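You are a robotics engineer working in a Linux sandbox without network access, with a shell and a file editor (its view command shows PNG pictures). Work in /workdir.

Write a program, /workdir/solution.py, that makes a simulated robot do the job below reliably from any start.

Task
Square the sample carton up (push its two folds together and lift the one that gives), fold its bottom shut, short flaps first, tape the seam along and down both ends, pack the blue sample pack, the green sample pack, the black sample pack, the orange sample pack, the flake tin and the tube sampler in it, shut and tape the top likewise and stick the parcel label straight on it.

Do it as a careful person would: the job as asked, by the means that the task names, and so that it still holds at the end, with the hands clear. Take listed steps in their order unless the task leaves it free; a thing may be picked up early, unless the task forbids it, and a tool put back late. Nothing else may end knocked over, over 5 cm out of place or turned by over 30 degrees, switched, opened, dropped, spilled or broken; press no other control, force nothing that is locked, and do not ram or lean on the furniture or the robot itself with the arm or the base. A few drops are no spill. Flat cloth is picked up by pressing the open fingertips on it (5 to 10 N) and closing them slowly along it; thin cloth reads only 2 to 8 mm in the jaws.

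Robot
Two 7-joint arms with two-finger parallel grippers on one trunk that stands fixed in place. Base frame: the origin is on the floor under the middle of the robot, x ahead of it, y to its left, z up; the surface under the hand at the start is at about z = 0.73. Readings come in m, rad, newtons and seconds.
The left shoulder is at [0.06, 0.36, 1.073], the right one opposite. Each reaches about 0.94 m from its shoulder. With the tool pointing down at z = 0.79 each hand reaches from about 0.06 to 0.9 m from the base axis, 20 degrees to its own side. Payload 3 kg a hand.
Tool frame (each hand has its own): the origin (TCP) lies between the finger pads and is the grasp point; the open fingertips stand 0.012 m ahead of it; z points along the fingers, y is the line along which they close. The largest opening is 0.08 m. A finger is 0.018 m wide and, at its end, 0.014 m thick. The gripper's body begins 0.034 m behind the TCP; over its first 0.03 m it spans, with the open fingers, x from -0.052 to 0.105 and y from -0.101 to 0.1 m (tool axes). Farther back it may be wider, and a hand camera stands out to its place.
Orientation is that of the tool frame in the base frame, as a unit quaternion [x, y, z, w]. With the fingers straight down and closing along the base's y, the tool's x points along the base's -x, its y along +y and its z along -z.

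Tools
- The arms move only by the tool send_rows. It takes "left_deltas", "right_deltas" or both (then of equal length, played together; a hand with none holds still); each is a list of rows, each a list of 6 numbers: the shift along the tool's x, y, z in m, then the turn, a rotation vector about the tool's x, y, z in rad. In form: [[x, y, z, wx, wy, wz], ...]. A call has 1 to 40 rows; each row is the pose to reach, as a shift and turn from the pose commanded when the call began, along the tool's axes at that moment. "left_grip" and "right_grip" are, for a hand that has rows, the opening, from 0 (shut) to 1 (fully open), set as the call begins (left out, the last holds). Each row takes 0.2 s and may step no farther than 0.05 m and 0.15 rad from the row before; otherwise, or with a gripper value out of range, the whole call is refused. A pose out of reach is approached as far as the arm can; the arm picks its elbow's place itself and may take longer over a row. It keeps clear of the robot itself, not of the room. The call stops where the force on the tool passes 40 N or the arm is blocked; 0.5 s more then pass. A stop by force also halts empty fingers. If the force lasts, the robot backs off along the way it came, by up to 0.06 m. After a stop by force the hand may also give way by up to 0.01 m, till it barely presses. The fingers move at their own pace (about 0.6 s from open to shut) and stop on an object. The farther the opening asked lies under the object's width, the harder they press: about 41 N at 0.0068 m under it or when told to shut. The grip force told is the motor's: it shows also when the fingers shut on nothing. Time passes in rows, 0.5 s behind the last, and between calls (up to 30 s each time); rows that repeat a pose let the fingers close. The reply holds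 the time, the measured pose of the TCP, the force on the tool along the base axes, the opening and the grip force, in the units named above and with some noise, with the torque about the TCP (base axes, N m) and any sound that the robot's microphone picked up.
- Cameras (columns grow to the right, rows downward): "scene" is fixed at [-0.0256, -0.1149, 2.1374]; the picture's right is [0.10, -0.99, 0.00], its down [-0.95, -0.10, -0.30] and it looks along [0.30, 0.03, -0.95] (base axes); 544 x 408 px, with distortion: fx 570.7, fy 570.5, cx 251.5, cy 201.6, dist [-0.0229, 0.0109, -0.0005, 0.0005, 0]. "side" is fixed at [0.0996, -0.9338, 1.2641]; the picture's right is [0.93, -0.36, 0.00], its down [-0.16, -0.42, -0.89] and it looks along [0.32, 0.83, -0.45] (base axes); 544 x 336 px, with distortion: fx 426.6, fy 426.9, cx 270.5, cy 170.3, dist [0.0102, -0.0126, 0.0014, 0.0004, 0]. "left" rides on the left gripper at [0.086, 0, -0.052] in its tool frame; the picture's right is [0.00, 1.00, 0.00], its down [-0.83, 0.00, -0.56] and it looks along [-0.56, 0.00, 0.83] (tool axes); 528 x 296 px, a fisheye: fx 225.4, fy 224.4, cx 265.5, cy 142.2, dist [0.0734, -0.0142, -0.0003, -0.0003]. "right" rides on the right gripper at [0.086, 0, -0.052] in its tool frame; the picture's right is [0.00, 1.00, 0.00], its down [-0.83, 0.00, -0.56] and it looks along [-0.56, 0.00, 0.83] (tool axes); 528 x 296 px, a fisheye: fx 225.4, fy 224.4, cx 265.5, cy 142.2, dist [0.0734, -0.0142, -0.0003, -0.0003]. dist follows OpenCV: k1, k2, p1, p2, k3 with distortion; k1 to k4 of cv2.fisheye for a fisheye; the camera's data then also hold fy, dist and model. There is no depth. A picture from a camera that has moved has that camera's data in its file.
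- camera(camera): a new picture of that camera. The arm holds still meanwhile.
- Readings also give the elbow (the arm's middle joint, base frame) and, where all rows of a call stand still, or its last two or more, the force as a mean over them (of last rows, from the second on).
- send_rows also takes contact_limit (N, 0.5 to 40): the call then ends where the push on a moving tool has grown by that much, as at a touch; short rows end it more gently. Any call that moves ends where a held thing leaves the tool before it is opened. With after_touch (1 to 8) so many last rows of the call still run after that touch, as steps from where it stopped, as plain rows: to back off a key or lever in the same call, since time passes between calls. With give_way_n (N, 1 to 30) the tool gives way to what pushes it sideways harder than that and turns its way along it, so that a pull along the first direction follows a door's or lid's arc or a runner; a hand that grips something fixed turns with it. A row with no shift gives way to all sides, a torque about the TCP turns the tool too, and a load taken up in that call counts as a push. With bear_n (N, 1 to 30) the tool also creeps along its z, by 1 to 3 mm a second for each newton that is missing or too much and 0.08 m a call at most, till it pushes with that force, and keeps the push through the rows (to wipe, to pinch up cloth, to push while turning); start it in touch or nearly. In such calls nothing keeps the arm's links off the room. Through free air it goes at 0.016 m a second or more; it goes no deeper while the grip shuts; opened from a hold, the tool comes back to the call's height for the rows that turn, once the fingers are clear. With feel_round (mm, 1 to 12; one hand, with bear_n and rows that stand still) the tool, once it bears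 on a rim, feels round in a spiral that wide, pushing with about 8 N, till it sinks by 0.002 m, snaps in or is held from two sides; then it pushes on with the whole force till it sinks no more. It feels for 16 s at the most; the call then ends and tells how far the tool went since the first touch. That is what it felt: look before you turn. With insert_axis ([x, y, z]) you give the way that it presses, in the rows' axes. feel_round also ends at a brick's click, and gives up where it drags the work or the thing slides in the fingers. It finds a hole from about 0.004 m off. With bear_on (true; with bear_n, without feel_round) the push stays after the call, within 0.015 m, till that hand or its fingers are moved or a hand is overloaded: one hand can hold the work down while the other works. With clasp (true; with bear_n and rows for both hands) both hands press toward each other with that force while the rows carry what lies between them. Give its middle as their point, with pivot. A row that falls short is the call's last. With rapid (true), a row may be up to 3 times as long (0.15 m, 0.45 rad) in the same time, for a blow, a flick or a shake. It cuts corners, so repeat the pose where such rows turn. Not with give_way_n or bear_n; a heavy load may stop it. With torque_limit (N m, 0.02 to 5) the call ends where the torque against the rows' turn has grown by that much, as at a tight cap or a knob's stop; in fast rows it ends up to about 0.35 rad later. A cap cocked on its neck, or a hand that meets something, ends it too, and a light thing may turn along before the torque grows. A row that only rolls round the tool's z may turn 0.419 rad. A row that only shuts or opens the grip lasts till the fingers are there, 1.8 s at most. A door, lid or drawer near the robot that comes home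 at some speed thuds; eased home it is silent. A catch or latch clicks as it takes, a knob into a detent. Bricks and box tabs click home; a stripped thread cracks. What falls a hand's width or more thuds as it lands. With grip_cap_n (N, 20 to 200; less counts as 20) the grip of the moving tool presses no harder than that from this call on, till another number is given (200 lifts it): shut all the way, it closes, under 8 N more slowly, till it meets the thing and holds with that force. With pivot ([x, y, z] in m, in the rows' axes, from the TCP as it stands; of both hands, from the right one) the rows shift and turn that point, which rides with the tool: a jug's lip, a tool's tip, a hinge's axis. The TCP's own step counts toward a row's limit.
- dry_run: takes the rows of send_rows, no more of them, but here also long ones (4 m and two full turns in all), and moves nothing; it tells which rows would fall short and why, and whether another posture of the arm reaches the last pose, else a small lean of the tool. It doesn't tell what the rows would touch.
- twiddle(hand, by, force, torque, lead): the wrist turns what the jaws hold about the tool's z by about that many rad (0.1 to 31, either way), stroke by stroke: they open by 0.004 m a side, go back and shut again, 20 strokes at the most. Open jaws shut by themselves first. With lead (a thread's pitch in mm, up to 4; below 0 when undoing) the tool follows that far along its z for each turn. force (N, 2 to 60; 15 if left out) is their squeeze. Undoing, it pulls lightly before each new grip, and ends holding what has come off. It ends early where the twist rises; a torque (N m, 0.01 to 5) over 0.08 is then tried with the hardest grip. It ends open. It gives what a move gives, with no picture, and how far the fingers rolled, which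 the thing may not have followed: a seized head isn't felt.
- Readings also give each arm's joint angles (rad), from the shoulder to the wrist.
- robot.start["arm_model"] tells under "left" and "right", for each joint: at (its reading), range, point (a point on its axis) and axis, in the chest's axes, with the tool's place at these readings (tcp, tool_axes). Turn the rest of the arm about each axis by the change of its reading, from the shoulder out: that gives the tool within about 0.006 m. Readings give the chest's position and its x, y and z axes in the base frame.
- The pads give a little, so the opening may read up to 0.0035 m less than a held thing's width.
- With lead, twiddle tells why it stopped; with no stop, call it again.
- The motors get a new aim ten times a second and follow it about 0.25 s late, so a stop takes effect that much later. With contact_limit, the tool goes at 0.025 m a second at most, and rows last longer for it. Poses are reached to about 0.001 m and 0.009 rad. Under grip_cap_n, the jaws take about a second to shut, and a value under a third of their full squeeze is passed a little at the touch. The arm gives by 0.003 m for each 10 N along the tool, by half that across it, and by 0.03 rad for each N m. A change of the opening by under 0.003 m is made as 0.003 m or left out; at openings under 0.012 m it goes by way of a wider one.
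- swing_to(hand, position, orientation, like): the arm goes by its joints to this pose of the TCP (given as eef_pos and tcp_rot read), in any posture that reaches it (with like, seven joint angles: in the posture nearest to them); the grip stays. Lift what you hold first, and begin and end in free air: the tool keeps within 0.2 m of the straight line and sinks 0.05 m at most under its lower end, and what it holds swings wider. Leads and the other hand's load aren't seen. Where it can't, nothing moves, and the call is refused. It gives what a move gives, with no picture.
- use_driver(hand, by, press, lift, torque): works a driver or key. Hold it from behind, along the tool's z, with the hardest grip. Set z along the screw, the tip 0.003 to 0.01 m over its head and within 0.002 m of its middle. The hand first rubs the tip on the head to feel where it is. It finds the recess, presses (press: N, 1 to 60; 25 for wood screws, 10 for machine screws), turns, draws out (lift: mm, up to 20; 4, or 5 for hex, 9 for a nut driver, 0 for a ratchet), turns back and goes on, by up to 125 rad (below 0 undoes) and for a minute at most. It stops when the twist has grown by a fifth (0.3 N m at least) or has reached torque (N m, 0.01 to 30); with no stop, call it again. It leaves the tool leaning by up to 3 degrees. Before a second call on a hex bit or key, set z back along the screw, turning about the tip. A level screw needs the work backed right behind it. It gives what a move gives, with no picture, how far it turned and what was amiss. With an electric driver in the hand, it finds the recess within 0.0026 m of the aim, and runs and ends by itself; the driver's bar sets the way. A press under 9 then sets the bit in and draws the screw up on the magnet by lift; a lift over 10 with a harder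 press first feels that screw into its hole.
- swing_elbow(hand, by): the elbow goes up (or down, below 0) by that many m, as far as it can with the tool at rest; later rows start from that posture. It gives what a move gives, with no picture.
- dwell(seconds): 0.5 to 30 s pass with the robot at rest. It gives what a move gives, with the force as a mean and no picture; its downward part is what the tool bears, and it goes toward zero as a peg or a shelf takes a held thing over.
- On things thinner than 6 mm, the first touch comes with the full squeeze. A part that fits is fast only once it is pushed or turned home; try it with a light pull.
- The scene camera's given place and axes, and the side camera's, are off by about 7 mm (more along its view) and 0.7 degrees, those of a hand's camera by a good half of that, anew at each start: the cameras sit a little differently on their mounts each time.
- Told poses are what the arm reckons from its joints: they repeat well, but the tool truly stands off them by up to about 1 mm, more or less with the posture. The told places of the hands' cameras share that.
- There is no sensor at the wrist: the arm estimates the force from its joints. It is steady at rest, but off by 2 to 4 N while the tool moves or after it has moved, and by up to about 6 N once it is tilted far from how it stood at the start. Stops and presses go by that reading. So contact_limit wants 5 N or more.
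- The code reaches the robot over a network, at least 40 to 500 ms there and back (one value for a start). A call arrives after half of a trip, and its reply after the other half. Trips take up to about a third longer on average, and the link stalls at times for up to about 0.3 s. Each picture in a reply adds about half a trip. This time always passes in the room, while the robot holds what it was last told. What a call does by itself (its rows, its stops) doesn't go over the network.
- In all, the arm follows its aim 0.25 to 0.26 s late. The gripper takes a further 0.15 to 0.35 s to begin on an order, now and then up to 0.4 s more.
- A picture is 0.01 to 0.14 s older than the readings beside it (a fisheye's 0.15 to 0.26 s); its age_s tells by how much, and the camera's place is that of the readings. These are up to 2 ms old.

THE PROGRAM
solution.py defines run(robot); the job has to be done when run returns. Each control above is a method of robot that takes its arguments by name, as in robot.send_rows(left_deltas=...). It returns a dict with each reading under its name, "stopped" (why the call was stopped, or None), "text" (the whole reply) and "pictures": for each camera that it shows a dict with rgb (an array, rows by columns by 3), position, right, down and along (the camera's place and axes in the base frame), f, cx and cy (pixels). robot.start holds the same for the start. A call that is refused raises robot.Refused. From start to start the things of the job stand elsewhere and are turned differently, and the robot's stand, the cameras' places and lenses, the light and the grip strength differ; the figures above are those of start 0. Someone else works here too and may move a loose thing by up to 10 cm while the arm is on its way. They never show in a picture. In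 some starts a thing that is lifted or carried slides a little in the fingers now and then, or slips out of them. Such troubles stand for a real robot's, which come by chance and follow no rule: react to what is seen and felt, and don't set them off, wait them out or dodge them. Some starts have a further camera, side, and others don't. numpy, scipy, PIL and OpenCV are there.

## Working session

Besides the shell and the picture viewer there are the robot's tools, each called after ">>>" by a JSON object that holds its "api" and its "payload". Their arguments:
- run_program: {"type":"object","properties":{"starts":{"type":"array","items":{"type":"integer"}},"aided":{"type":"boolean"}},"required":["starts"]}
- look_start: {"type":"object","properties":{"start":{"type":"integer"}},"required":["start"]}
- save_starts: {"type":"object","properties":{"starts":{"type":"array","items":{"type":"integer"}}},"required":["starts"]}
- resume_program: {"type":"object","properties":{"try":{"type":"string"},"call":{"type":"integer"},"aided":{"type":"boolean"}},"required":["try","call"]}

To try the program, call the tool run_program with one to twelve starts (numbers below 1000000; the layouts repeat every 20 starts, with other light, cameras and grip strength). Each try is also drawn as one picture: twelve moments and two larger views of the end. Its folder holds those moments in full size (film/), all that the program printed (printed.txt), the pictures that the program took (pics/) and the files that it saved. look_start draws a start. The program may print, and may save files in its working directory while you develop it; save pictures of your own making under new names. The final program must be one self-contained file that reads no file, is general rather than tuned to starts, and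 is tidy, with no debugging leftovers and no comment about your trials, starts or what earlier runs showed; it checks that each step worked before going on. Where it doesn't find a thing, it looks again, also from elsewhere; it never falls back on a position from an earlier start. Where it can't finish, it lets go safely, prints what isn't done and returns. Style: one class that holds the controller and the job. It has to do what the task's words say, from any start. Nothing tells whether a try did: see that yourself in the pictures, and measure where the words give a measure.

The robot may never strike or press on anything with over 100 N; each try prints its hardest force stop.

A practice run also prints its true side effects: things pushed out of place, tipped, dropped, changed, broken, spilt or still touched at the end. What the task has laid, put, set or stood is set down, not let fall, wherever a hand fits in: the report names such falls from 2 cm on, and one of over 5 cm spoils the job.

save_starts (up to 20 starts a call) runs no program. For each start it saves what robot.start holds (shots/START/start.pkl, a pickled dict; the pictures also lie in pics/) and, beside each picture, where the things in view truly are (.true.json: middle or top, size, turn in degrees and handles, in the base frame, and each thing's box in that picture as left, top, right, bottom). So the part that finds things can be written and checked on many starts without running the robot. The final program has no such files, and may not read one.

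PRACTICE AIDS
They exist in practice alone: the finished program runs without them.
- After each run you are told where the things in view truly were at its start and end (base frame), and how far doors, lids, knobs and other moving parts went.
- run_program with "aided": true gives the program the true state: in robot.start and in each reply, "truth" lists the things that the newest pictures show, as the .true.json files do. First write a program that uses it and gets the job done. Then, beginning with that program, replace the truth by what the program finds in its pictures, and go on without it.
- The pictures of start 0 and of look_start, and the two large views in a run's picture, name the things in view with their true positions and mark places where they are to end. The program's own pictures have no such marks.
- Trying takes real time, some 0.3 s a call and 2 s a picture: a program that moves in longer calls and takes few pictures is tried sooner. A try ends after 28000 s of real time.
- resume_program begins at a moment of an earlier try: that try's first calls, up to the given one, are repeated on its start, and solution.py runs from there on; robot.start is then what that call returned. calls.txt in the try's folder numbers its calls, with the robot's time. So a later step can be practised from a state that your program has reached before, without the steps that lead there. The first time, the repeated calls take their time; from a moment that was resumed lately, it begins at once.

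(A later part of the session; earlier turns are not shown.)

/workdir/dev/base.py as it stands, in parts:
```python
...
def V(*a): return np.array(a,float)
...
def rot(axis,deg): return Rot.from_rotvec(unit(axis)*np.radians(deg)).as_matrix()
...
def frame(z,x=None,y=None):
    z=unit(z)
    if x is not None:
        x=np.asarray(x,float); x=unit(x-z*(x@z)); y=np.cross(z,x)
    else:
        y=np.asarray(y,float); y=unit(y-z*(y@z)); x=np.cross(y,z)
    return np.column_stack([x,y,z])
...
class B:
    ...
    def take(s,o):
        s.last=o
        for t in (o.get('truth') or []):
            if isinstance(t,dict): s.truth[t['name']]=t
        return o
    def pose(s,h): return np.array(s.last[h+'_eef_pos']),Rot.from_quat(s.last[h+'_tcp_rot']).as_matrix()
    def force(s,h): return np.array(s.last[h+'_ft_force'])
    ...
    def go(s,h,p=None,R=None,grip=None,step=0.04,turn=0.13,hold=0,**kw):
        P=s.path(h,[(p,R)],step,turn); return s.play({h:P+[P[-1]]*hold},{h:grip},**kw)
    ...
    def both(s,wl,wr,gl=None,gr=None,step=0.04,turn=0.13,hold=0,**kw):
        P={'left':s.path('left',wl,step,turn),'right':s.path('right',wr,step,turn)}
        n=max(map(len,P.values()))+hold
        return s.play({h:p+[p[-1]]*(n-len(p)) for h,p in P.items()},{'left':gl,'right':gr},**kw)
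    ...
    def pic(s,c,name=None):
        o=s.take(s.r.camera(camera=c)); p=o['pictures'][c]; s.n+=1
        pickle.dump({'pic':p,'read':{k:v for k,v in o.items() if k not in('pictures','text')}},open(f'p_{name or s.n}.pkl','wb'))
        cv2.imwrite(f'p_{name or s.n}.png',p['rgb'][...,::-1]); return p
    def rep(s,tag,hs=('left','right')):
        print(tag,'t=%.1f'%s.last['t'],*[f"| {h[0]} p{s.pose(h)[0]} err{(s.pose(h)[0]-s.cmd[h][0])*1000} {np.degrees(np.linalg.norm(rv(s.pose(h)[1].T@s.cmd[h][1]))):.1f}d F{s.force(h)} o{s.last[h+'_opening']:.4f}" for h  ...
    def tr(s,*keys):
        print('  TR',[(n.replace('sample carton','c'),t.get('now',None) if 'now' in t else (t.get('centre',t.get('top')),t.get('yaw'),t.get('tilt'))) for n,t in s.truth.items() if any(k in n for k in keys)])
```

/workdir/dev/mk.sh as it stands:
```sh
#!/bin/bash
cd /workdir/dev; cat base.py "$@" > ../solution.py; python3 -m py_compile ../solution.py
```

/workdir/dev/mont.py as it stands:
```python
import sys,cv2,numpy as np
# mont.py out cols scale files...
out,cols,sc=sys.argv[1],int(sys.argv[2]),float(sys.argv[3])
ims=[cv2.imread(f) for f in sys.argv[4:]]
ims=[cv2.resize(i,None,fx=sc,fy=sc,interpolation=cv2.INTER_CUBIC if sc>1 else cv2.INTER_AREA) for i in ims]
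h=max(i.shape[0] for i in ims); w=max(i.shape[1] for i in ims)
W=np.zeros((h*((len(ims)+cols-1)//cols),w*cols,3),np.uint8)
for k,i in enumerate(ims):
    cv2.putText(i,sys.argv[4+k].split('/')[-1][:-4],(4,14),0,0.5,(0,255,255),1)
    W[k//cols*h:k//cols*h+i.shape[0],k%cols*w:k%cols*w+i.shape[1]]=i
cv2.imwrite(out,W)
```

View /workdir/v/a.png

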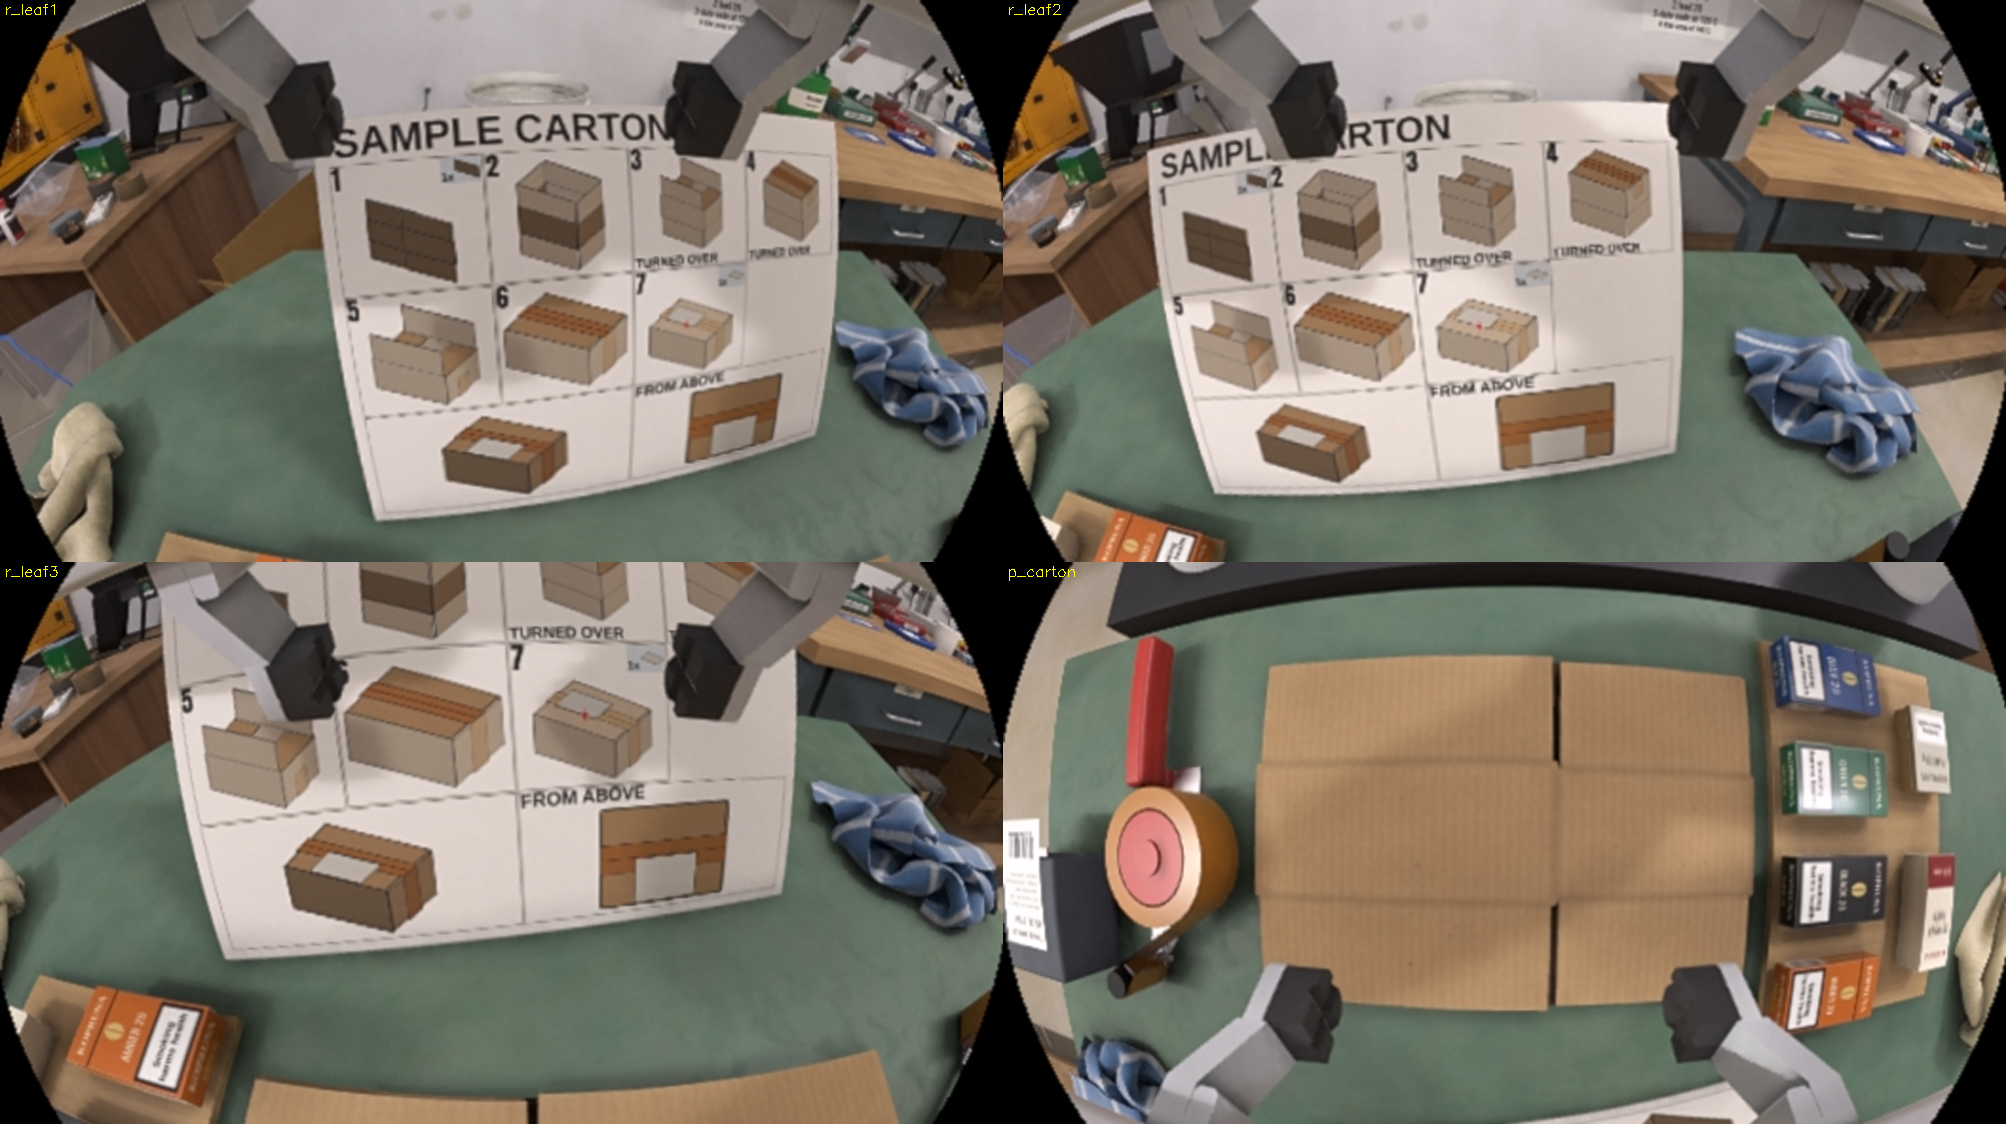

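View /workdir/v/b.png

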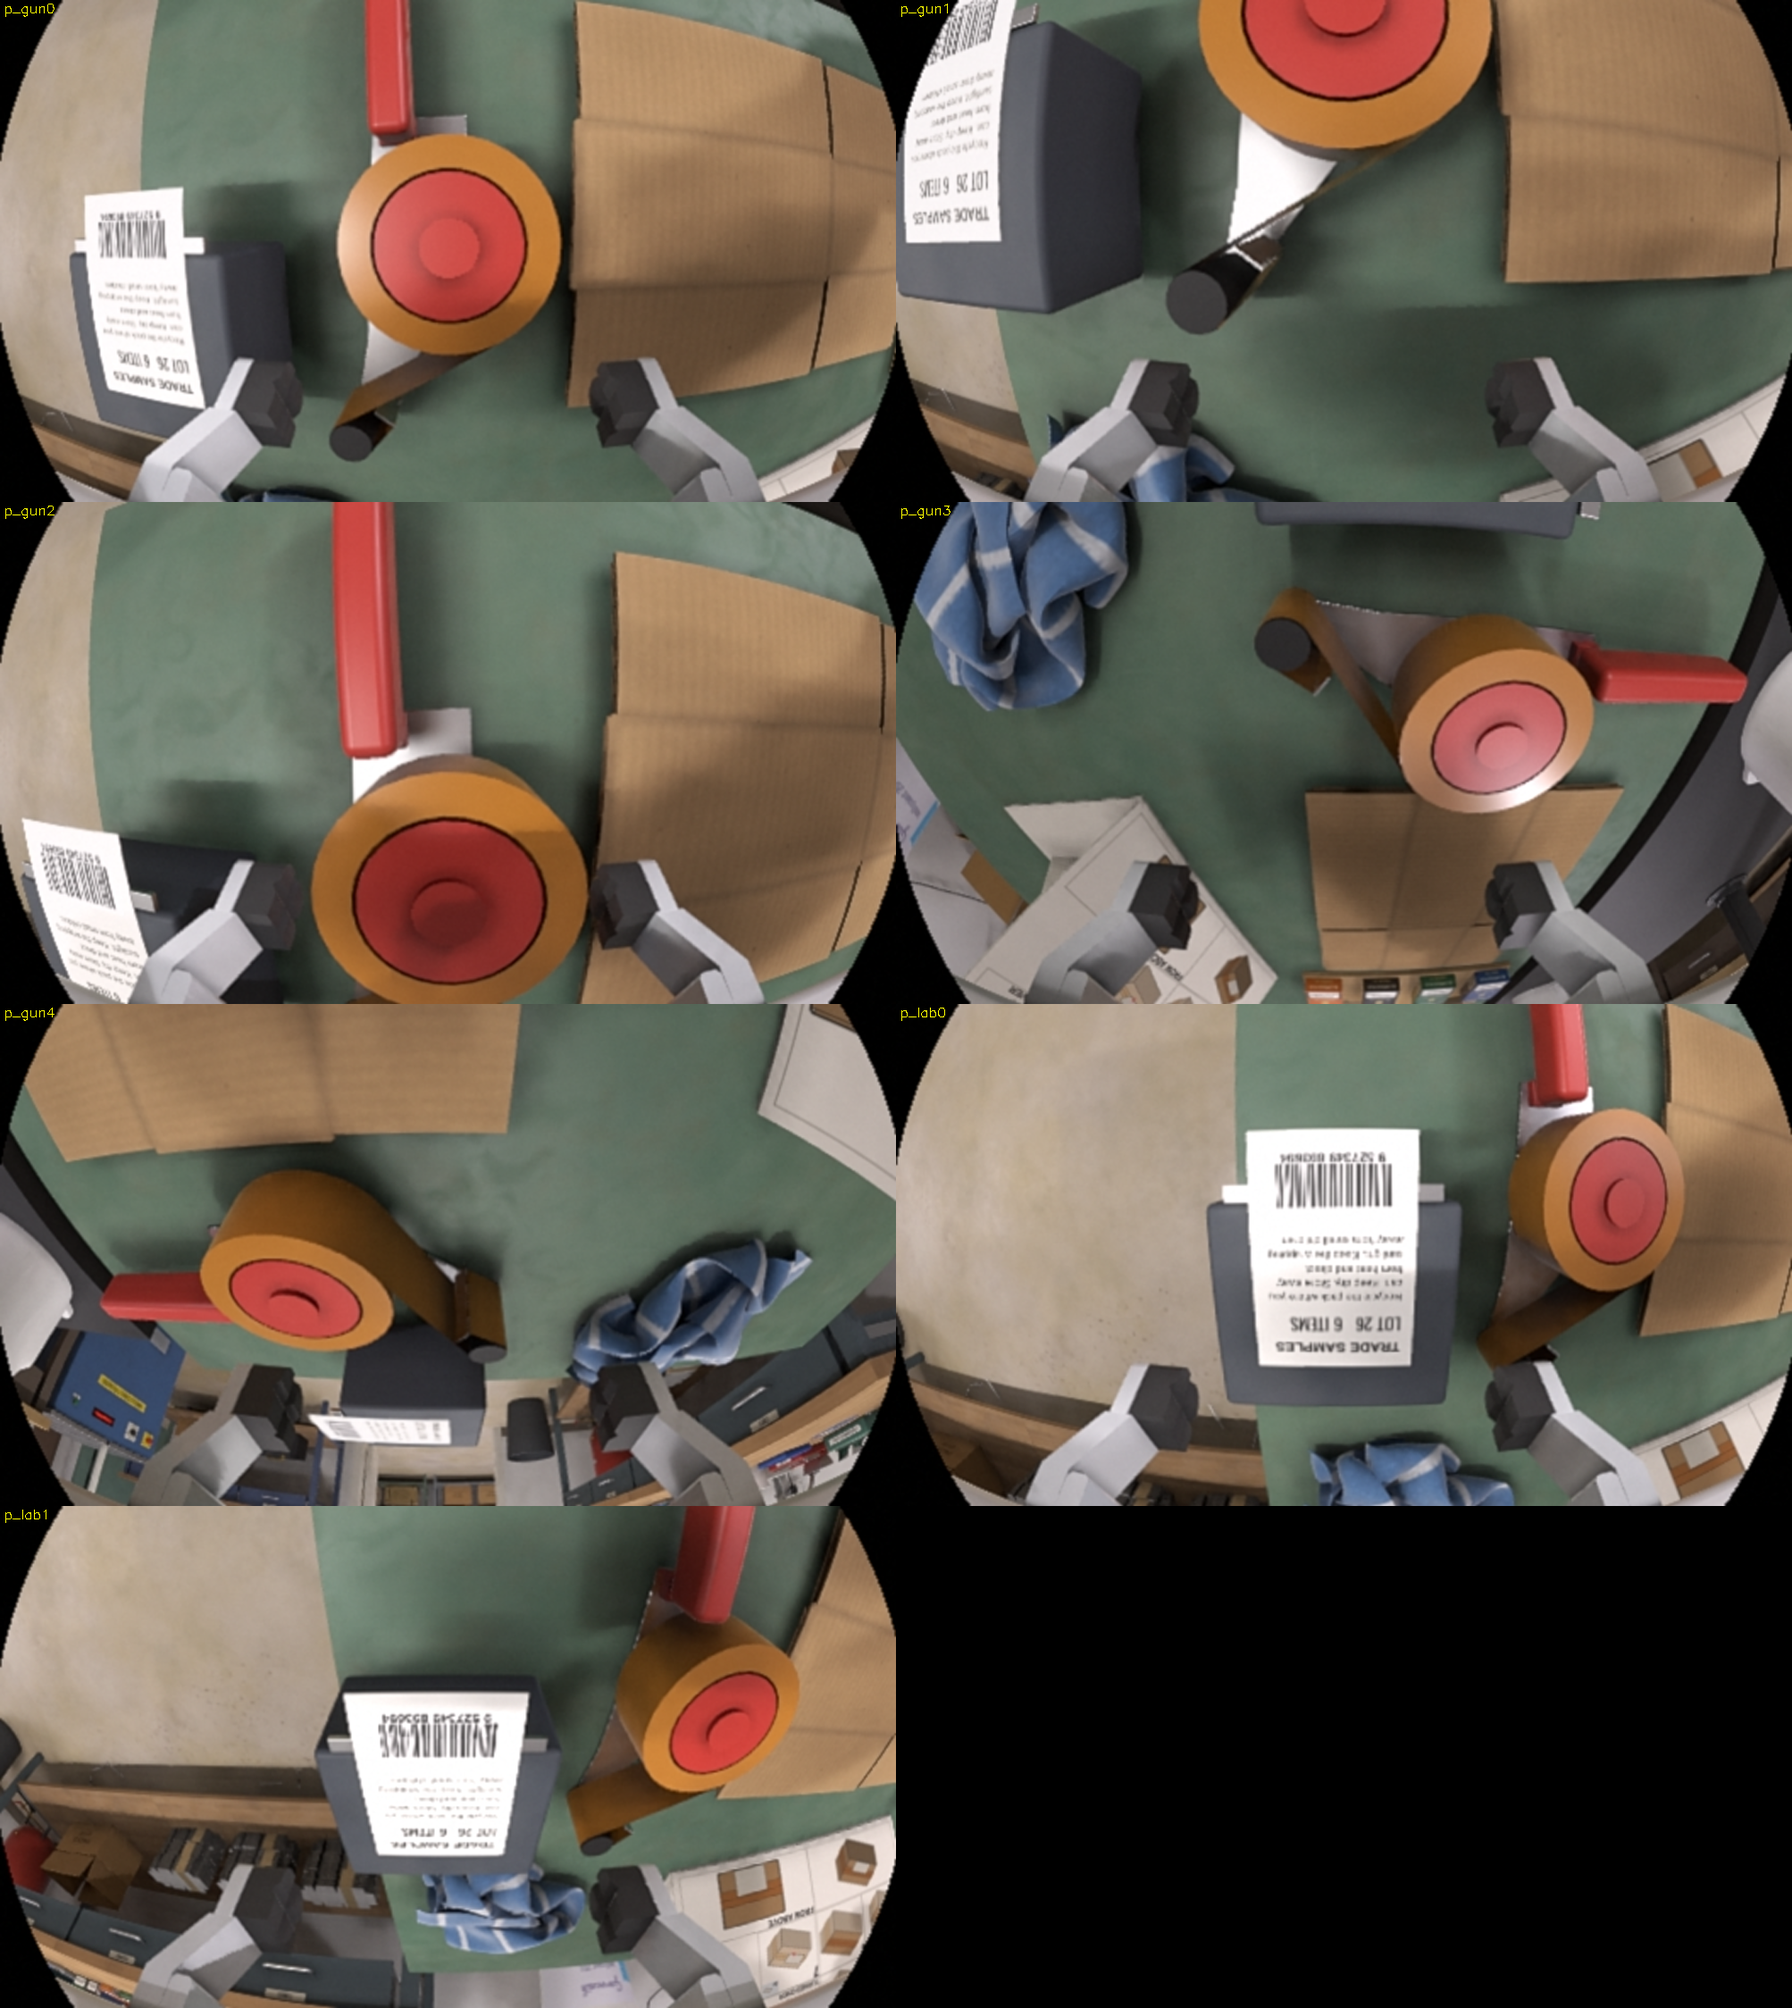

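```bash
cd /workdir/dev && cat > cam.py <<'E'
def project(pic,P):
    P=np.asarray(P,float)-pic['position']
    x,y,z=P@pic['right'],P@pic['down'],P@pic['along']
    k=pic.get('dist',np.zeros(5))
    if pic.get('model')=='fisheye':
        r=np.hypot(x,y)+1e-12; t=np.arctan2(r,z); t2=t*t
        s=t*(1+t2*(k[0]+t2*(k[1]+t2*(k[2]+t2*k[3]))))/r; u,v=x*s,y*s
    else:
        a,b=x/z,y/z; r2=a*a+b*b; s=1+r2*(k[0]+r2*(k[1]+r2*k[4]))
        u=a*s+2*k[2]*a*b+k[3]*(r2+2*a*a); v=b*s+k[2]*(r2+2*b*b)+2*k[3]*a*b
    return np.stack([pic['cx']+pic['f']*u,pic['cy']+pic.get('fy',pic['f'])*v],-1)
def ray(pic,uv):
    K=np.array([[pic['f'],0,pic['cx']],[0,pic.get('fy',pic['f']),pic['cy']],[0,0,1]]); uv=np.asarray(uv,float).reshape(-1,1,2)
    n=(cv2.fisheye.undistortPoints(uv,K,np.array(pic['dist'],float)) if pic.get('model')=='fisheye' else cv2.undistortPoints(uv,K,np.array(pic['dist'],float)))[:,0]
    d=n[:,:1]*pic['right']+n[:,1:]*pic['down']+pic['along']; return d/np.linalg.norm(d,axis=1,keepdims=True)
def onz(pic,uv,z):
    d=ray(pic,uv); return pic['position']+d*((z-pic['position'][2])/d[:,2:])
def plan(pic,o,ax,ay,nx,ny,res):
    g=np.asarray(o)+np.arange(nx)[None,:,None]*res*np.asarray(ax)+np.arange(ny)[:,None,None]*res*np.asarray(ay)
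    uv=project(pic,g).astype(np.float32); return cv2.remap(pic['rgb'],uv[...,0],uv[...,1],cv2.INTER_CUBIC)
E
cat > off.py <<'E'
exec(open('/workdir/dev/base.py').read()); exec(open('/workdir/dev/cam.py').read())
def L(run,n): 
    import glob
    return pickle.load(open(glob.glob(f'/workdir/runs/{run}_*/p_{n}.pkl')[0],'rb'))['pic']
def topview(pic,x0,x1,y0,y1,z,res=0.0005,g=0.02):
    # image right = +x, image up = +y
    im=plan(pic,V(x0,y1,z),X,-Y,int((x1-x0)/res),int((y1-y0)/res),res)[...,::-1].copy()
    for x in np.arange(np.ceil(x0/g)*g,x1,g):
        u=int(round((x-x0)/res)); cv2.line(im,(u,0),(u,im.shape[0]),(255,255,0),1) if 0 else None; cv2.putText(im,'%.2f'%x,(u-14,10),0,0.35,(0,255,255),1)
        for y in np.arange(np.ceil(y0/g)*g,y1,g):
            v=int(round((y1-y)/res)); cv2.circle(im,(u,v),1,(255,255,0),-1); cv2.putText(im,'%.2f'%y,(0,v+4),0,0.35,(0,255,255),1)
    return im
E
python3 - <<'E'
exec(open('off.py').read())
a=topview(L('002','gun0'),0.22,0.58,-0.43,-0.26,0.783,0.0004)
b=topview(L('002','gun1'),0.40,0.58,-0.43,-0.26,0.783,0.0002,0.01)
c=topview(L('002','gun3'),0.40,0.58,-0.43,-0.26,0.783,0.0002,0.01)
d=topview(L('002','gun2'),0.22,0.58,-0.43,-0.26,0.773,0.0004)
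cv2.imwrite('../v/a.png',np.vstack([np.hstack([a,d])[:,:1798],np.hstack([b,c])[:,:1798]]))
E
```

```text
(no output)
```

View /workdir/v/a.png

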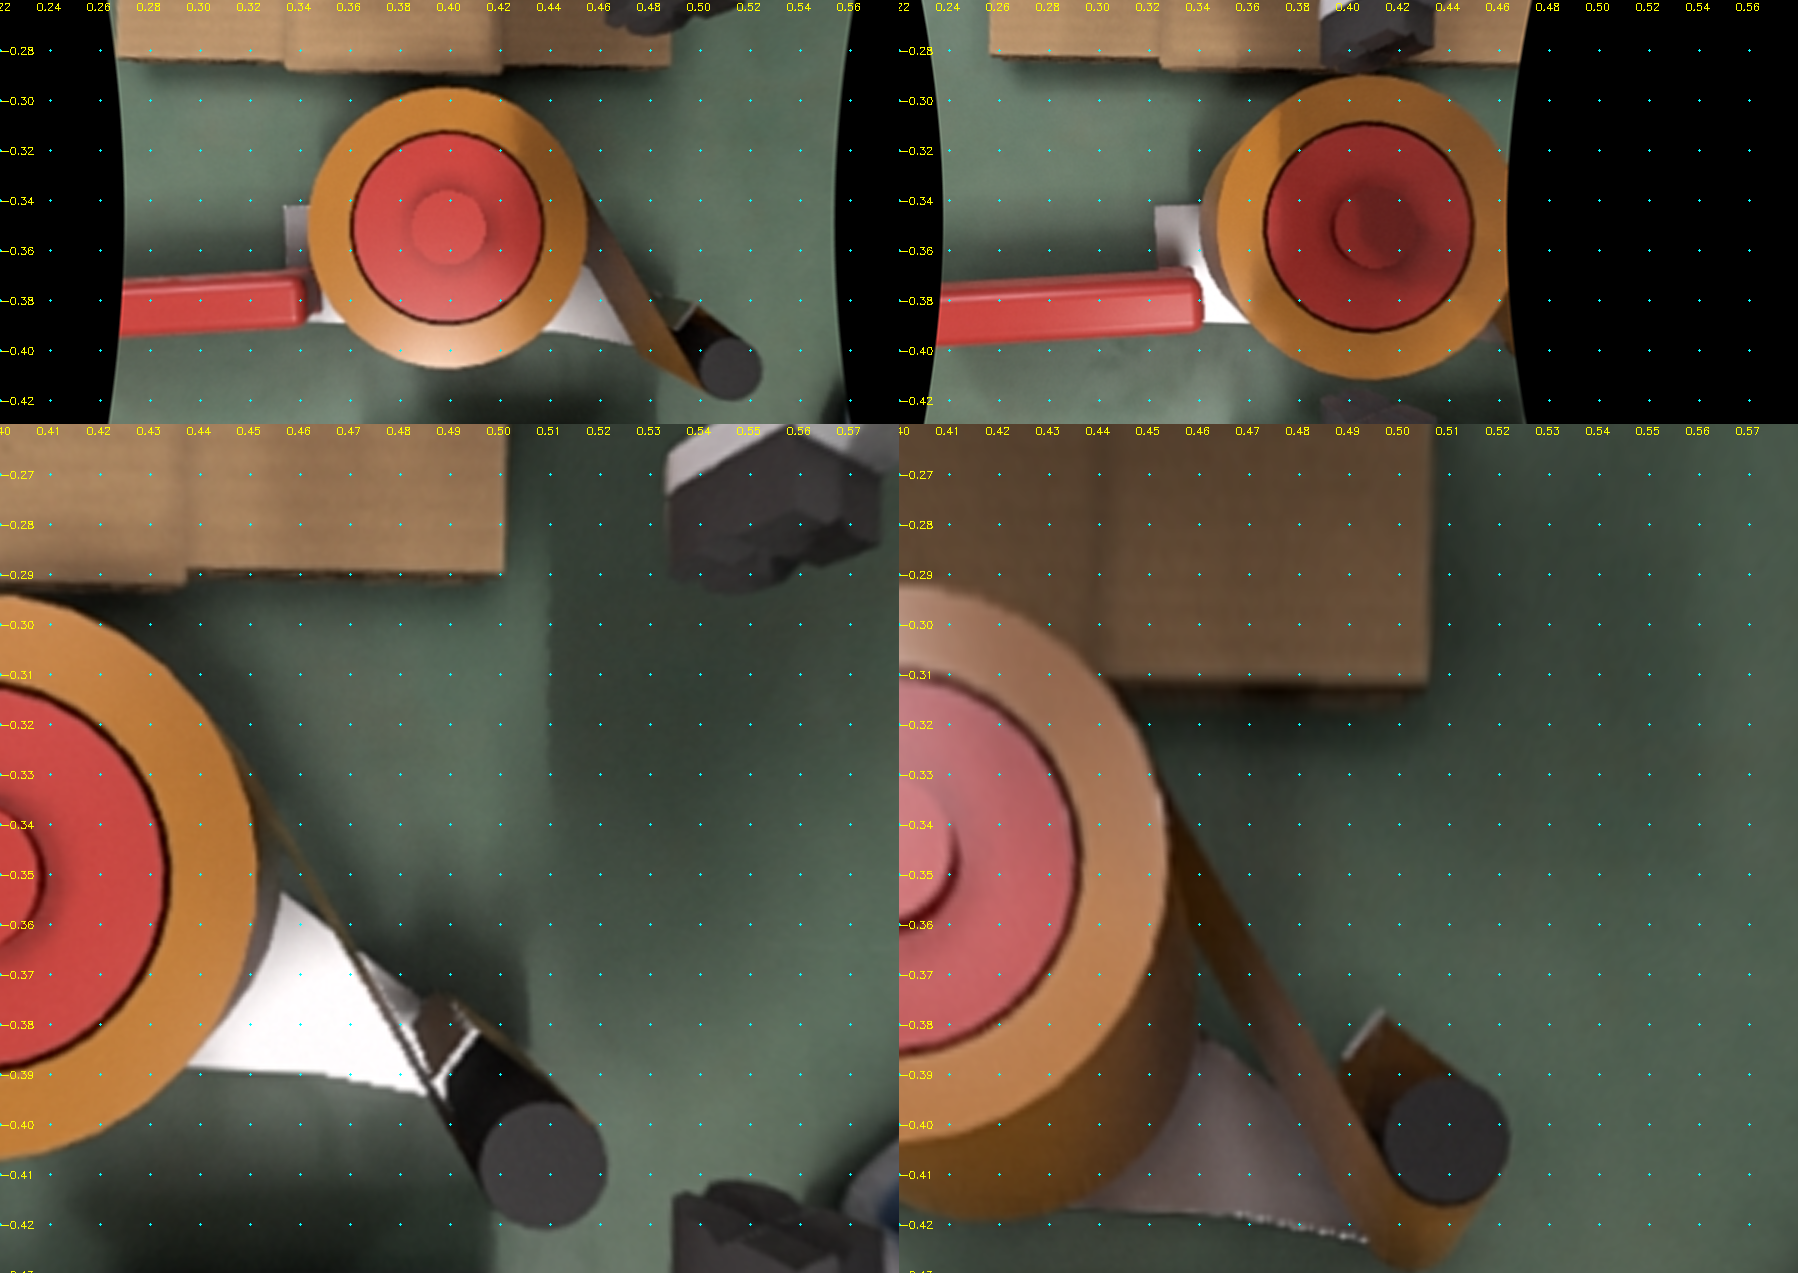

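```bash
cd /workdir/dev && cat > e2.py <<'E'
def run(robot):
    b=B(robot)
    c=b.truth['sample carton']; a=np.radians(c['yaw']); u=V(np.cos(a),np.sin(a),0); v=np.cross(Z,u); o=V(*c['centre'][:2],0.73)
    print(u,v)
    RL=frame(-Z,x=-u); RR=rot(v,-10)@frame(-Z,x=u); print(RR)
    tipL=o-u*(0.115+0.016); tipR=o+u*(0.275+0.017)-v*0.02
    def T(tip,R): return tip-R[:,2]*0.012
    b.both([(T(tipL+Z*0.15,RL),RL)],[(T(tipR+Z*0.15,RR),RR)],gl=0.8,gr=0.4)
    b.both([(T(tipL+Z*0.03,RL),RL)],[(T(tipR+Z*0.03,RR),RR)],hold=2); b.rep('above')
    b.go('left',T(tipL-Z*0.005,RL),contact_limit=6); b.rep('Ltouch')
    b.go('left',b.pose('left')[0]+Z*0.002,hold=2); b.rep('Lup')
    b.go('right',T(tipR+Z*0.004,RR),contact_limit=6,hold=2); b.rep('Rdown')
    b.pic('right','r0'); b.pic('left','l0')
    for k in range(12):
        b.go('right',b.cmd['right'][0]-u*0.002,hold=2); b.rep(f'push{k}'); b.tr('wall')
        if b.force('right')@u>12: break
    b.pic('side','s0'); b.pic('right','r1')
    p0=b.cmd['right'][0]
    for th in (3,6,10,15,22,30,45,60,75,90):
        t=np.radians(th); R=rot(v,-10)@frame(-Z,x=u)
        b.go('right',p0+0.16*(u*(np.cos(t)-1)+Z*np.sin(t)),step=0.008,hold=2); b.rep(f'th{th}'); b.tr('wall')
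        if th in(15,45,90): b.pic('side',f's{th}'); b.pic('right',f'r{th}')
E
./mk.sh e2.py
```

```text
(no output)
```

>>> {"api": "run_program", "payload": {"starts": [6], "aided": true}}

```text
start 6: the program ran to its end; ended at 41 s after 36 calls; force stops 2, the hardest at 56 N; side effects: wj carton right is still touched; wj carton back is still touched; picture: runs/003_start6/film.png
truly, at the start (base frame, m): sample carton middle [0.462, -0.043, 0.732], turned -86.0 degrees; sample pack middle [0.351, 0.16, 0.752], turned 0.0 degrees; sample carton inside top [0.417, -0.046, 0.813], turned -86.0 degrees; sample pack middle [0.439, 0.16, 0.752], turned 0.0 degrees; sample pack middle [0.527, 0.16, 0.752], turned 0.0 degrees; sample pack middle [0.615, 0.16, 0.752], turned 0.0 degrees; flake tin middle [0.402, 0.282, 0.753], turned -90.0 degrees; tube sampler middle [0.552, 0.282, 0.757], turned -90.0 degrees; parcel label middle [0.527, -0.57, 0.805], turned -89.0 degrees; sample board middle [0.482, 0.212, 0.735], turned -90.0 degrees; sample carton back top flap middle [0.564, -0.196, 0.741], turned to 0.1 degrees (shut 90.0, open 0.0); sample carton back wall middle [0.473, -0.202, 0.741], turned to 178.0 degrees (shut 90.0, open 0.0); red tape gun middle [0.509, -0.404, 0.759], turned -8.0 degrees; sample carton right wall middle [0.475, -0.237, 0.735], turned to 2.0 degrees (shut 90.0, open 0.0); muslin middle [0.663, 0.44, 0.752], its own corners [[0.67, 0.476, 0.731], [0.763, 0.472, 0.75], [0.599, 0.44, 0.772], [0.529, 0.456, 0.735]], 20% lying open; sample carton back bottom flap middle [0.382, -0.209, 0.741], turned to 0.1 degrees (shut 90.0, open 0.0)
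truly, at the end (base frame, m): sample carton middle [0.459, -0.1, 0.732], turned -87.0 degrees; sample pack middle [0.353, 0.163, 0.752], turned 2.0 degrees; sample pack middle [0.441, 0.166, 0.752], turned 1.0 degrees; sample pack middle [0.528, 0.167, 0.752], turned 1.0 degrees; sample pack middle [0.616, 0.168, 0.752], turned 1.0 degrees; flake tin middle [0.402, 0.286, 0.753], turned -89.0 degrees; tube sampler middle [0.552, 0.289, 0.757], turned -89.0 degrees; parcel label middle [0.527, -0.57, 0.805], turned -89.0 degrees; sample carton left wall middle [0.45, 0.039, 0.81], turned to 106.5 degrees (shut 90.0, open 0.0); sample carton right wall middle [0.464, -0.194, 0.811], turned to 106.5 degrees (shut 90.0, open 0.0); sample carton left top flap middle [0.537, 0.044, 0.81], turned to 0.1 degrees (shut 90.0, open 0.0); sample carton right bottom flap middle [0.377, -0.199, 0.811], turned to 0.5 degrees (shut 90.0, open 0.0); sample carton back wall middle [0.456, -0.055, 0.889], turned to 73.5 degrees (shut 90.0, open 0.0); sample carton left bottom flap middle [0.363, 0.034, 0.81], turned to 0.1 degrees (shut 90.0, open 0.0); sample board middle [0.484, 0.219, 0.735], turned -89.0 degrees; sample carton right top flap middle [0.552, -0.189, 0.811], turned to -0.1 degrees (shut 90.0, open 0.0)
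truly, parts that move: sample carton back top flap turns from 90 (shut) to 0 (open) degrees: 0.1 at the start, 0.1 to 0.1 on the way, 0.1 at the end; sample carton back wall turns from 90 (shut) to 0 (open) degrees: 178 at the start, 68.4 to 178 on the way, 73.5 at the end; sample carton right wall turns from 90 (shut) to 0 (open) degrees: 2 at the start, 2 to 111.6 on the way, 106.5 at the end; sample carton back bottom flap turns from 90 (shut) to 0 (open) degrees: 0.1 at the start, 0.1 to 0.1 on the way, 0.1 at the end; sample carton left wall turns from 90 (shut) to 0 (open) degrees: 2 at the start, 2 to 111.6 on the way, 106.5 at the end; sample carton right bottom flap turns from 90 (shut) to 0 (open) degrees: -0.1 at the start, -0.1 to 0.5 on the way, 0.5 at the end; sample carton left bottom flap turns from 90 (shut) to 0 (open) degrees: 0.1 at the start, 0.1 to 0.1 on the way, 0.1 at the end; sample carton left top flap turns from 90 (shut) to 0 (open) degrees: 0.1 at the start, 0.1 to 0.1 on the way, 0.1 at the end
l', 2.0)]
th6 t=26.3 | l p[0.4527 0.0906 0.7442] err[-0.6  2.5 -0.4] 0.5d F[-1.2  7.8  1.4] o0.0639 | r p[ 0.4604 -0.3152  0.762 ] err[-0.2765 -4.4156 -0.5422] 0.4d F[ -1.7 -11.5   1.5] o0.0317
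  TR [('c back wall', 178.0), ('c right wall', 2.0), ('c left wall', 2.0)]
th10 t=27.7 | l p[0.4528 0.0908 0.7442] err[-0.5  2.7 -0.4] 0.5d F[-1.2  8.3  1.6] o0.0639 | r p[ 0.46   -0.3139  0.7728] err[-0.568  -4.6661 -0.8014] 0.4d F[ -0.4 -15.    2.3] o0.0317
  TR [('c back wall', 178.0), ('c right wall', 2.0), ('c left wall', 2.0)]
th15 t=29.1 | l p[0.4525 0.0916 0.7442] err[-0.8  3.5 -0.4] 0.6d F[-1.4 10.2  2.7] o0.0639 | r p[ 0.46   -0.3119  0.7868] err[-0.3573 -5.6799 -0.4287] 0.4d F[  0.4 -17.2   2.8] o0.0317
  TR [('c back wall', 178.0), ('c right wall', 2.0), ('c left wall', 2.0)]
th22 t=30.9 | l p[0.4525 0.0913 0.744 ] err[-0.8  3.2 -0.6] 0.4d F[-1.4  9.3  1. ] o0.0639 | r p[ 0.4601 -0.3021  0.8058] err[ 0.1751 -2.0635  0.0453] 0.2d F[  0.1 -10.2   2. ] o0.0317
  TR [('c back wall', 155.8), ('c right wall', 24.2), ('c left wall', 24.2)]
th30 t=32.5 | l p[0.4524 0.0911 0.7438] err[-0.9  3.  -0.8] 0.5d F[-1.2  8.8  0.6] o0.0639 | r p[ 0.459  -0.2924  0.8264] err[-0.2423 -2.125   0.5823] 0.1d F[ 0.4 -9.5  3.9] o0.0317
  TR [('c back wall', 147.5), ('c right wall', 32.5), ('c left wall', 32.5)]
th45 t=34.7 | l p[0.4527 0.0906 0.7434] err[-0.6  2.5 -1.2] 0.5d F[-0.8  7.4  0. ] o0.0639 | r p[ 0.4577 -0.2665  0.8599] err[ 0.2314 -1.59    0.9452] 0.1d F[-0.3 -7.   4.9] o0.0317
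  TR [('c back wall', 131.9), ('c right wall', 48.1), ('c left wall', 48.2)]
th60 t=37.1 | l p[0.4546 0.0937 0.7481] err[1.3 5.6 3.5] 2.6d F[-3.2 20.2 11.3] o0.0639 | r p[ 0.4549 -0.2372  0.885 ] err[-0.2571 -5.3464  0.6182] 0.5d F[ -1.4 -16.2   4.4] o0.0317
  TR [('c back wall', 116.3), ('c right wall', 63.7), ('c left wall', 63.7)]
th75 t=39.3 | l p[0.4538 0.0896 0.7451] err[0.5 1.5 0.5] 1.5d F[-0.9  6.6  3.9] o0.0639 | r p[ 0.4523 -0.1947  0.9012] err[-0.1653 -1.3414  0.8342] 0.3d F[-0.6 -8.9  5.7] o0.0317
  TR [('c back wall', 81.4), ('c right wall', 98.6), ('c left wall', 98.6)]
STOP stopped in row 6 (left hand): the force on the tool passed its limit at 56 N (the readings are from after the stop); the commanded pose is now the measured one
th90 t=41.1 | l p[0.4434 0.0779 0.7483] err[ -9.9 -10.2   3.7] 13.5d F[ -6.9 -10.6   0.9] o0.0639 | r p[ 0.4485 -0.1748  0.9007] err[0. 0. 0.] 0.0d F[-0.9  0.3  1.5] o0.0317
  TR [('c back wall', 68.4), ('c right wall', 111.6), ('c left wall', 111.6)]
```

```bash
cd /workdir/runs/003_start6; head -32 printed.txt | cut -c1-220; python3 ../../dev/mont.py ../../v/a.png 3 1 p_s0.png p_s15.png p_s45.png p_s90.png p_r0.png p_l0.png p_r1.png p_r45.png p_r90.png
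```

```text
[ 0.0698 -0.9976  0.    ] [ 0.9976  0.0698 -0.    ]
[[ 0.0687 -0.9976  0.0121]
 [-0.9824 -0.0698 -0.1732]
 [ 0.1736  0.     -0.9848]]
above t=4.8 | l p[0.4529 0.0877 0.7721] err[0.0381 0.0191 0.1   ] 0.2d F[-0.6 -1.2  1.2] o0.0639 | r p[ 0.4618 -0.3338  0.7718] err[-0.4723 -0.1949 -0.0177] 0.1d F[-0.8 -0.9  1.2] o0.0317
STOP stopped in row 1 (left hand): the force on the tool passed its limit at 40 N (the readings are from after the stop); the commanded pose is now the measured one
Ltouch t=6.9 | l p[0.4533 0.0881 0.7426] err[0. 0. 0.] 0.0d F[-0.6  0.6  0.8] o0.0639 | r p[ 0.462  -0.3337  0.7718] err[-0.2723 -0.0949 -0.0177] 0.1d F[-0.9 -0.3  1.9] o0.0317
Lup t=8.1 | l p[0.4528 0.088  0.7442] err[-0.5 -0.1 -0.4] 0.1d F[ 0.1  0.2 -0.3] o0.0639 | r p[ 0.4619 -0.3337  0.7719] err[-0.3723 -0.0949  0.0823] 0.1d F[-1.  -0.2  1.9] o0.0317
Rdown t=10.1 | l p[0.4528 0.0879 0.7442] err[-0.5 -0.2 -0.4] 0.1d F[ 0.2  0.2 -0.3] o0.0639 | r p[ 0.4615 -0.3337  0.7464] err[-0.7723 -0.0949  0.5823] 0.1d F[-1.8 -1.4  2.8] o0.0317
push0 t=11.5 | l p[0.4528 0.0879 0.7442] err[-0.5 -0.2 -0.4] 0.1d F[ 0.1  0.2 -0.2] o0.0639 | r p[ 0.4626 -0.3317  0.7462] err[ 0.4673 -0.09    0.3823] 0.1d F[-2.  -2.6  3. ] o0.0317
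  TR [('c back wall', 178.0), ('c right wall', 2.0), ('c left wall', 2.0)]
push1 t=12.7 | l p[0.4528 0.0879 0.7442] err[-0.5 -0.2 -0.4] 0.1d F[ 0.1  0.1 -0.2] o0.0639 | r p[ 0.4617 -0.3298  0.7462] err[-0.2932 -0.1851  0.3823] 0.1d F[-1.4 -1.7  2.4] o0.0317
  TR [('c back wall', 178.0), ('c right wall', 2.0), ('c left wall', 2.0)]
push2 t=13.9 | l p[0.4528 0.0879 0.7442] err[-0.5 -0.2 -0.4] 0.1d F[ 0.   0.2 -0.3] o0.0639 | r p[ 0.4615 -0.3275  0.7463] err[-0.3537  0.1197  0.4823] 0.1d F[-1.5 -1.6  2.4] o0.0317
  TR [('c back wall', 178.0), ('c right wall', 2.0), ('c left wall', 2.0)]
push3 t=15.1 | l p[0.4528 0.0879 0.7442] err[-0.5 -0.2 -0.4] 0.1d F[ 0.1  0.2 -0.3] o0.0639 | r p[ 0.4609 -0.3258  0.7461] err[-0.8142 -0.1754  0.2823] 0.1d F[-0.9 -1.4  2.6] o0.0317
  TR [('c back wall', 178.0), ('c right wall', 2.0), ('c left wall', 2.0)]
push4 t=16.2 | l p[0.4528 0.088  0.7442] err[-0.5 -0.1 -0.4] 0.1d F[ 0.1  0.1 -0.2] o0.0639 | r p[ 0.4607 -0.3236  0.7455] err[-0.8747  0.0295 -0.3177] 0.1d F[-1.1 -0.8  1.8] o0.0317
  TR [('c back wall', 178.0), ('c right wall', 2.0), ('c left wall', 2.0)]
push5 t=17.4 | l p[0.4528 0.0879 0.7442] err[-0.5 -0.2 -0.4] 0.1d F[ 0.1  0.2 -0.2] o0.0639 | r p[ 0.4612 -0.3214  0.7457] err[-0.2352  0.2344 -0.1177] 0.1d F[-1.2 -0.9  2.4] o0.0317
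  TR [('c back wall', 178.0), ('c right wall', 2.0), ('c left wall', 2.0)]
push6 t=18.6 | l p[0.4528 0.0879 0.7442] err[-0.5 -0.2 -0.4] 0.1d F[ 0.   0.2 -0.4] o0.0639 | r p[ 0.4609 -0.3192  0.7456] err[-0.3957  0.4392 -0.2177] 0.1d F[-1.1 -1.9  3.2] o0.0317
  TR [('c back wall', 178.0), ('c right wall', 2.0), ('c left wall', 2.0)]
push7 t=19.8 | l p[0.4527 0.0884 0.744 ] err[-0.6  0.3 -0.6] 0.3d F[-0.3  3.3 -0.2] o0.0639 | r p[ 0.4607 -0.3184  0.7456] err[-0.4561 -0.7559 -0.2177] 0.1d F[-1.  -3.7  3.1] o0.0317
  TR [('c back wall', 178.0), ('c right wall', 2.0), ('c left wall', 2.0)]
push8 t=20.9 | l p[0.4527 0.0889 0.744 ] err[-0.6  0.8 -0.6] 0.3d F[-0.6  4.4  0.4] o0.0639 | r p[ 0.4605 -0.3177  0.7455] err[-0.5166 -2.051  -0.3177] 0.1d F[-0.6 -6.1  3.4] o0.0317
  TR [('c back wall', 178.0), ('c right wall', 2.0), ('c left wall', 2.0)]
push9 t=22.1 | l p[0.4527 0.0901 0.7442] err[-0.6  2.  -0.4] 0.4d F[-1.3  6.3  1.2] o0.0639 | r p[ 0.4611 -0.3163  0.7456] err[ 0.2229 -2.6462 -0.2177] 0.1d F[ -0.6 -10.6   3.5] o0.0317
  TR [('c back wall', 178.0), ('c right wall', 2.0), ('c left wall', 2.0)]
push10 t=23.3 | l p[0.4527 0.0904 0.7442] err[-0.6  2.3 -0.4] 0.6d F[-1.2  7.   1.3] o0.0639 | r p[ 0.4606 -0.316   0.7456] err[-0.1376 -4.3413 -0.2177] 0.1d F[ -0.6 -13.    4.3] o0.0317
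  TR [('c back wall', 178.0), ('c right wall', 2.0), ('c left wall', 2.0)]
th3 t=24.9 | l p[0.4527 0.0906 0.7442] err[-0.6  2.5 -0.4] 0.6d F[-1.4  7.7  1.6] o0.0639 | r p[ 0.4602 -0.3155  0.7531] err[-0.5223 -4.06   -1.0914] 0.3d F[ -1.1 -12.    1.5] o0.0317
```

View /workdir/v/a.png

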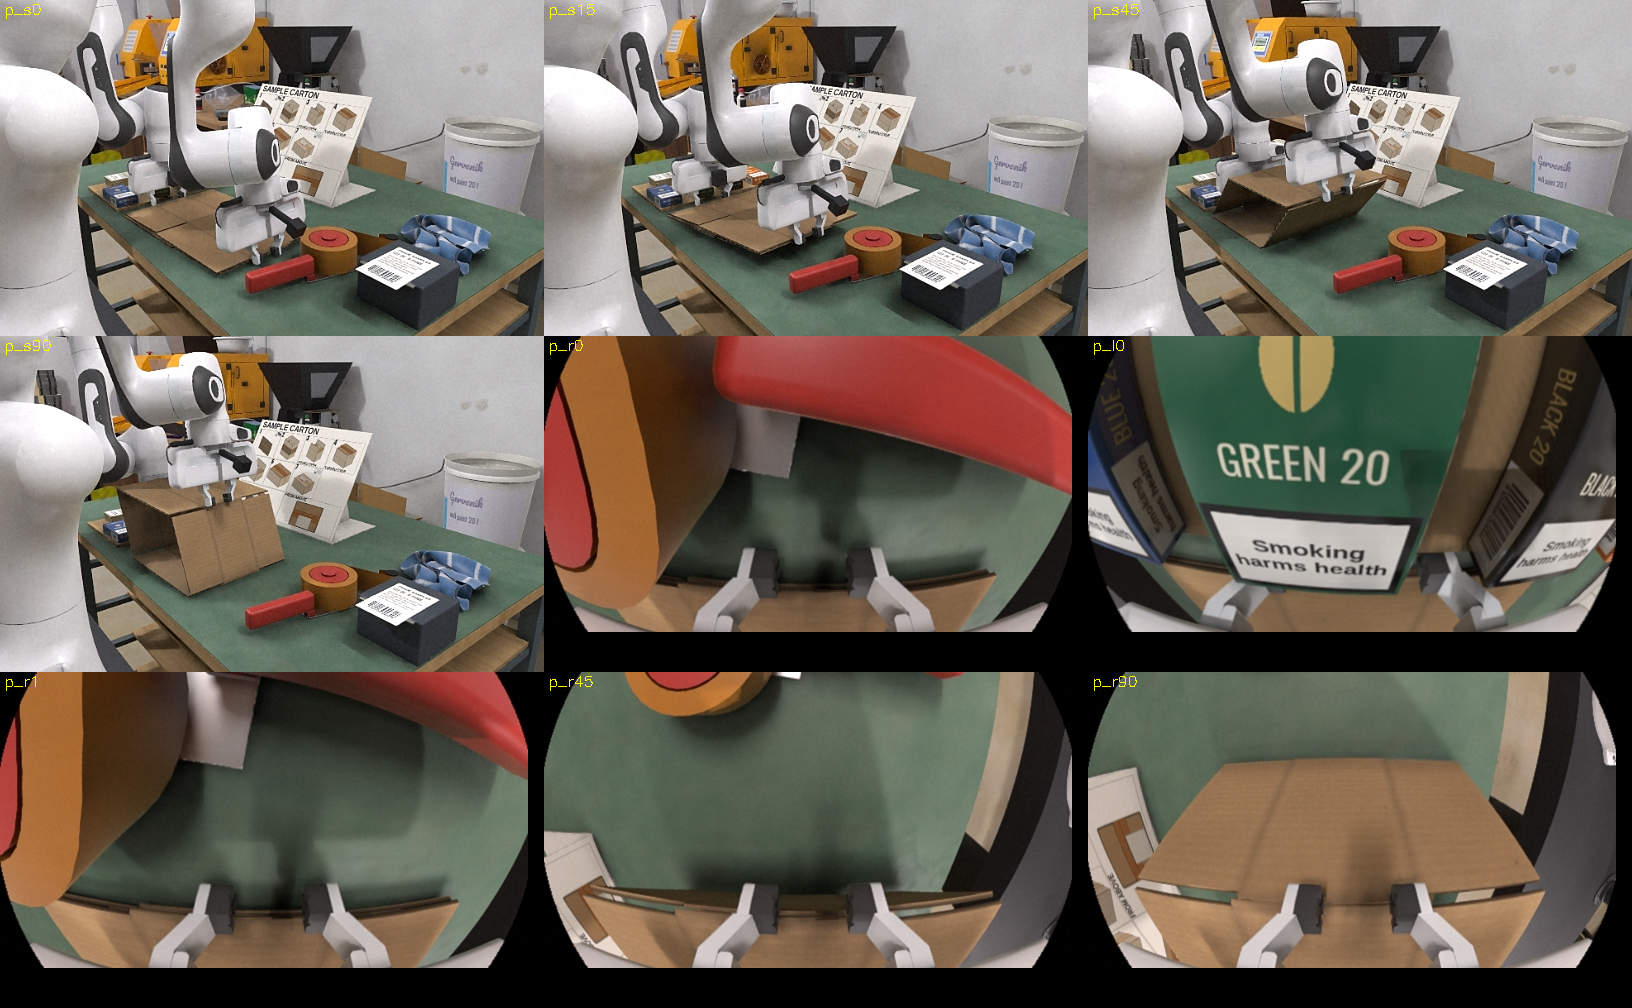

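```bash
cd /workdir/dev && cat > e3.py <<'E'
def run(robot):
    b=B(robot)
    b.pic('side'); b.tr('wall','carton')
    b.go('left',b.cmd['left'][0]+V(0,0.02,0.01),step=0.005,hold=3); b.tr('left wall')
    b.go('left',b.cmd['left'][0]+V(0,0.05,0.08),step=0.02,hold=3); b.tr('left wall'); b.rep('a')
    for k in range(6):
        b.go('right',b.cmd['right'][0]+V(0,-0.012,0),step=0.004,hold=3); b.rep('b',['right']); b.tr('left wall')
    b.go('right',b.cmd['right'][0]+V(0,-0.05,0.1))
    for k in range(3):
        b.take(robot.dwell(seconds=10)); b.tr('left wall')
    b.pic('side','s1'); print([t for t in b.last['truth'] if 'carton' in t['name']])
E
./mk.sh e3.py
```

```text
(no output)
```

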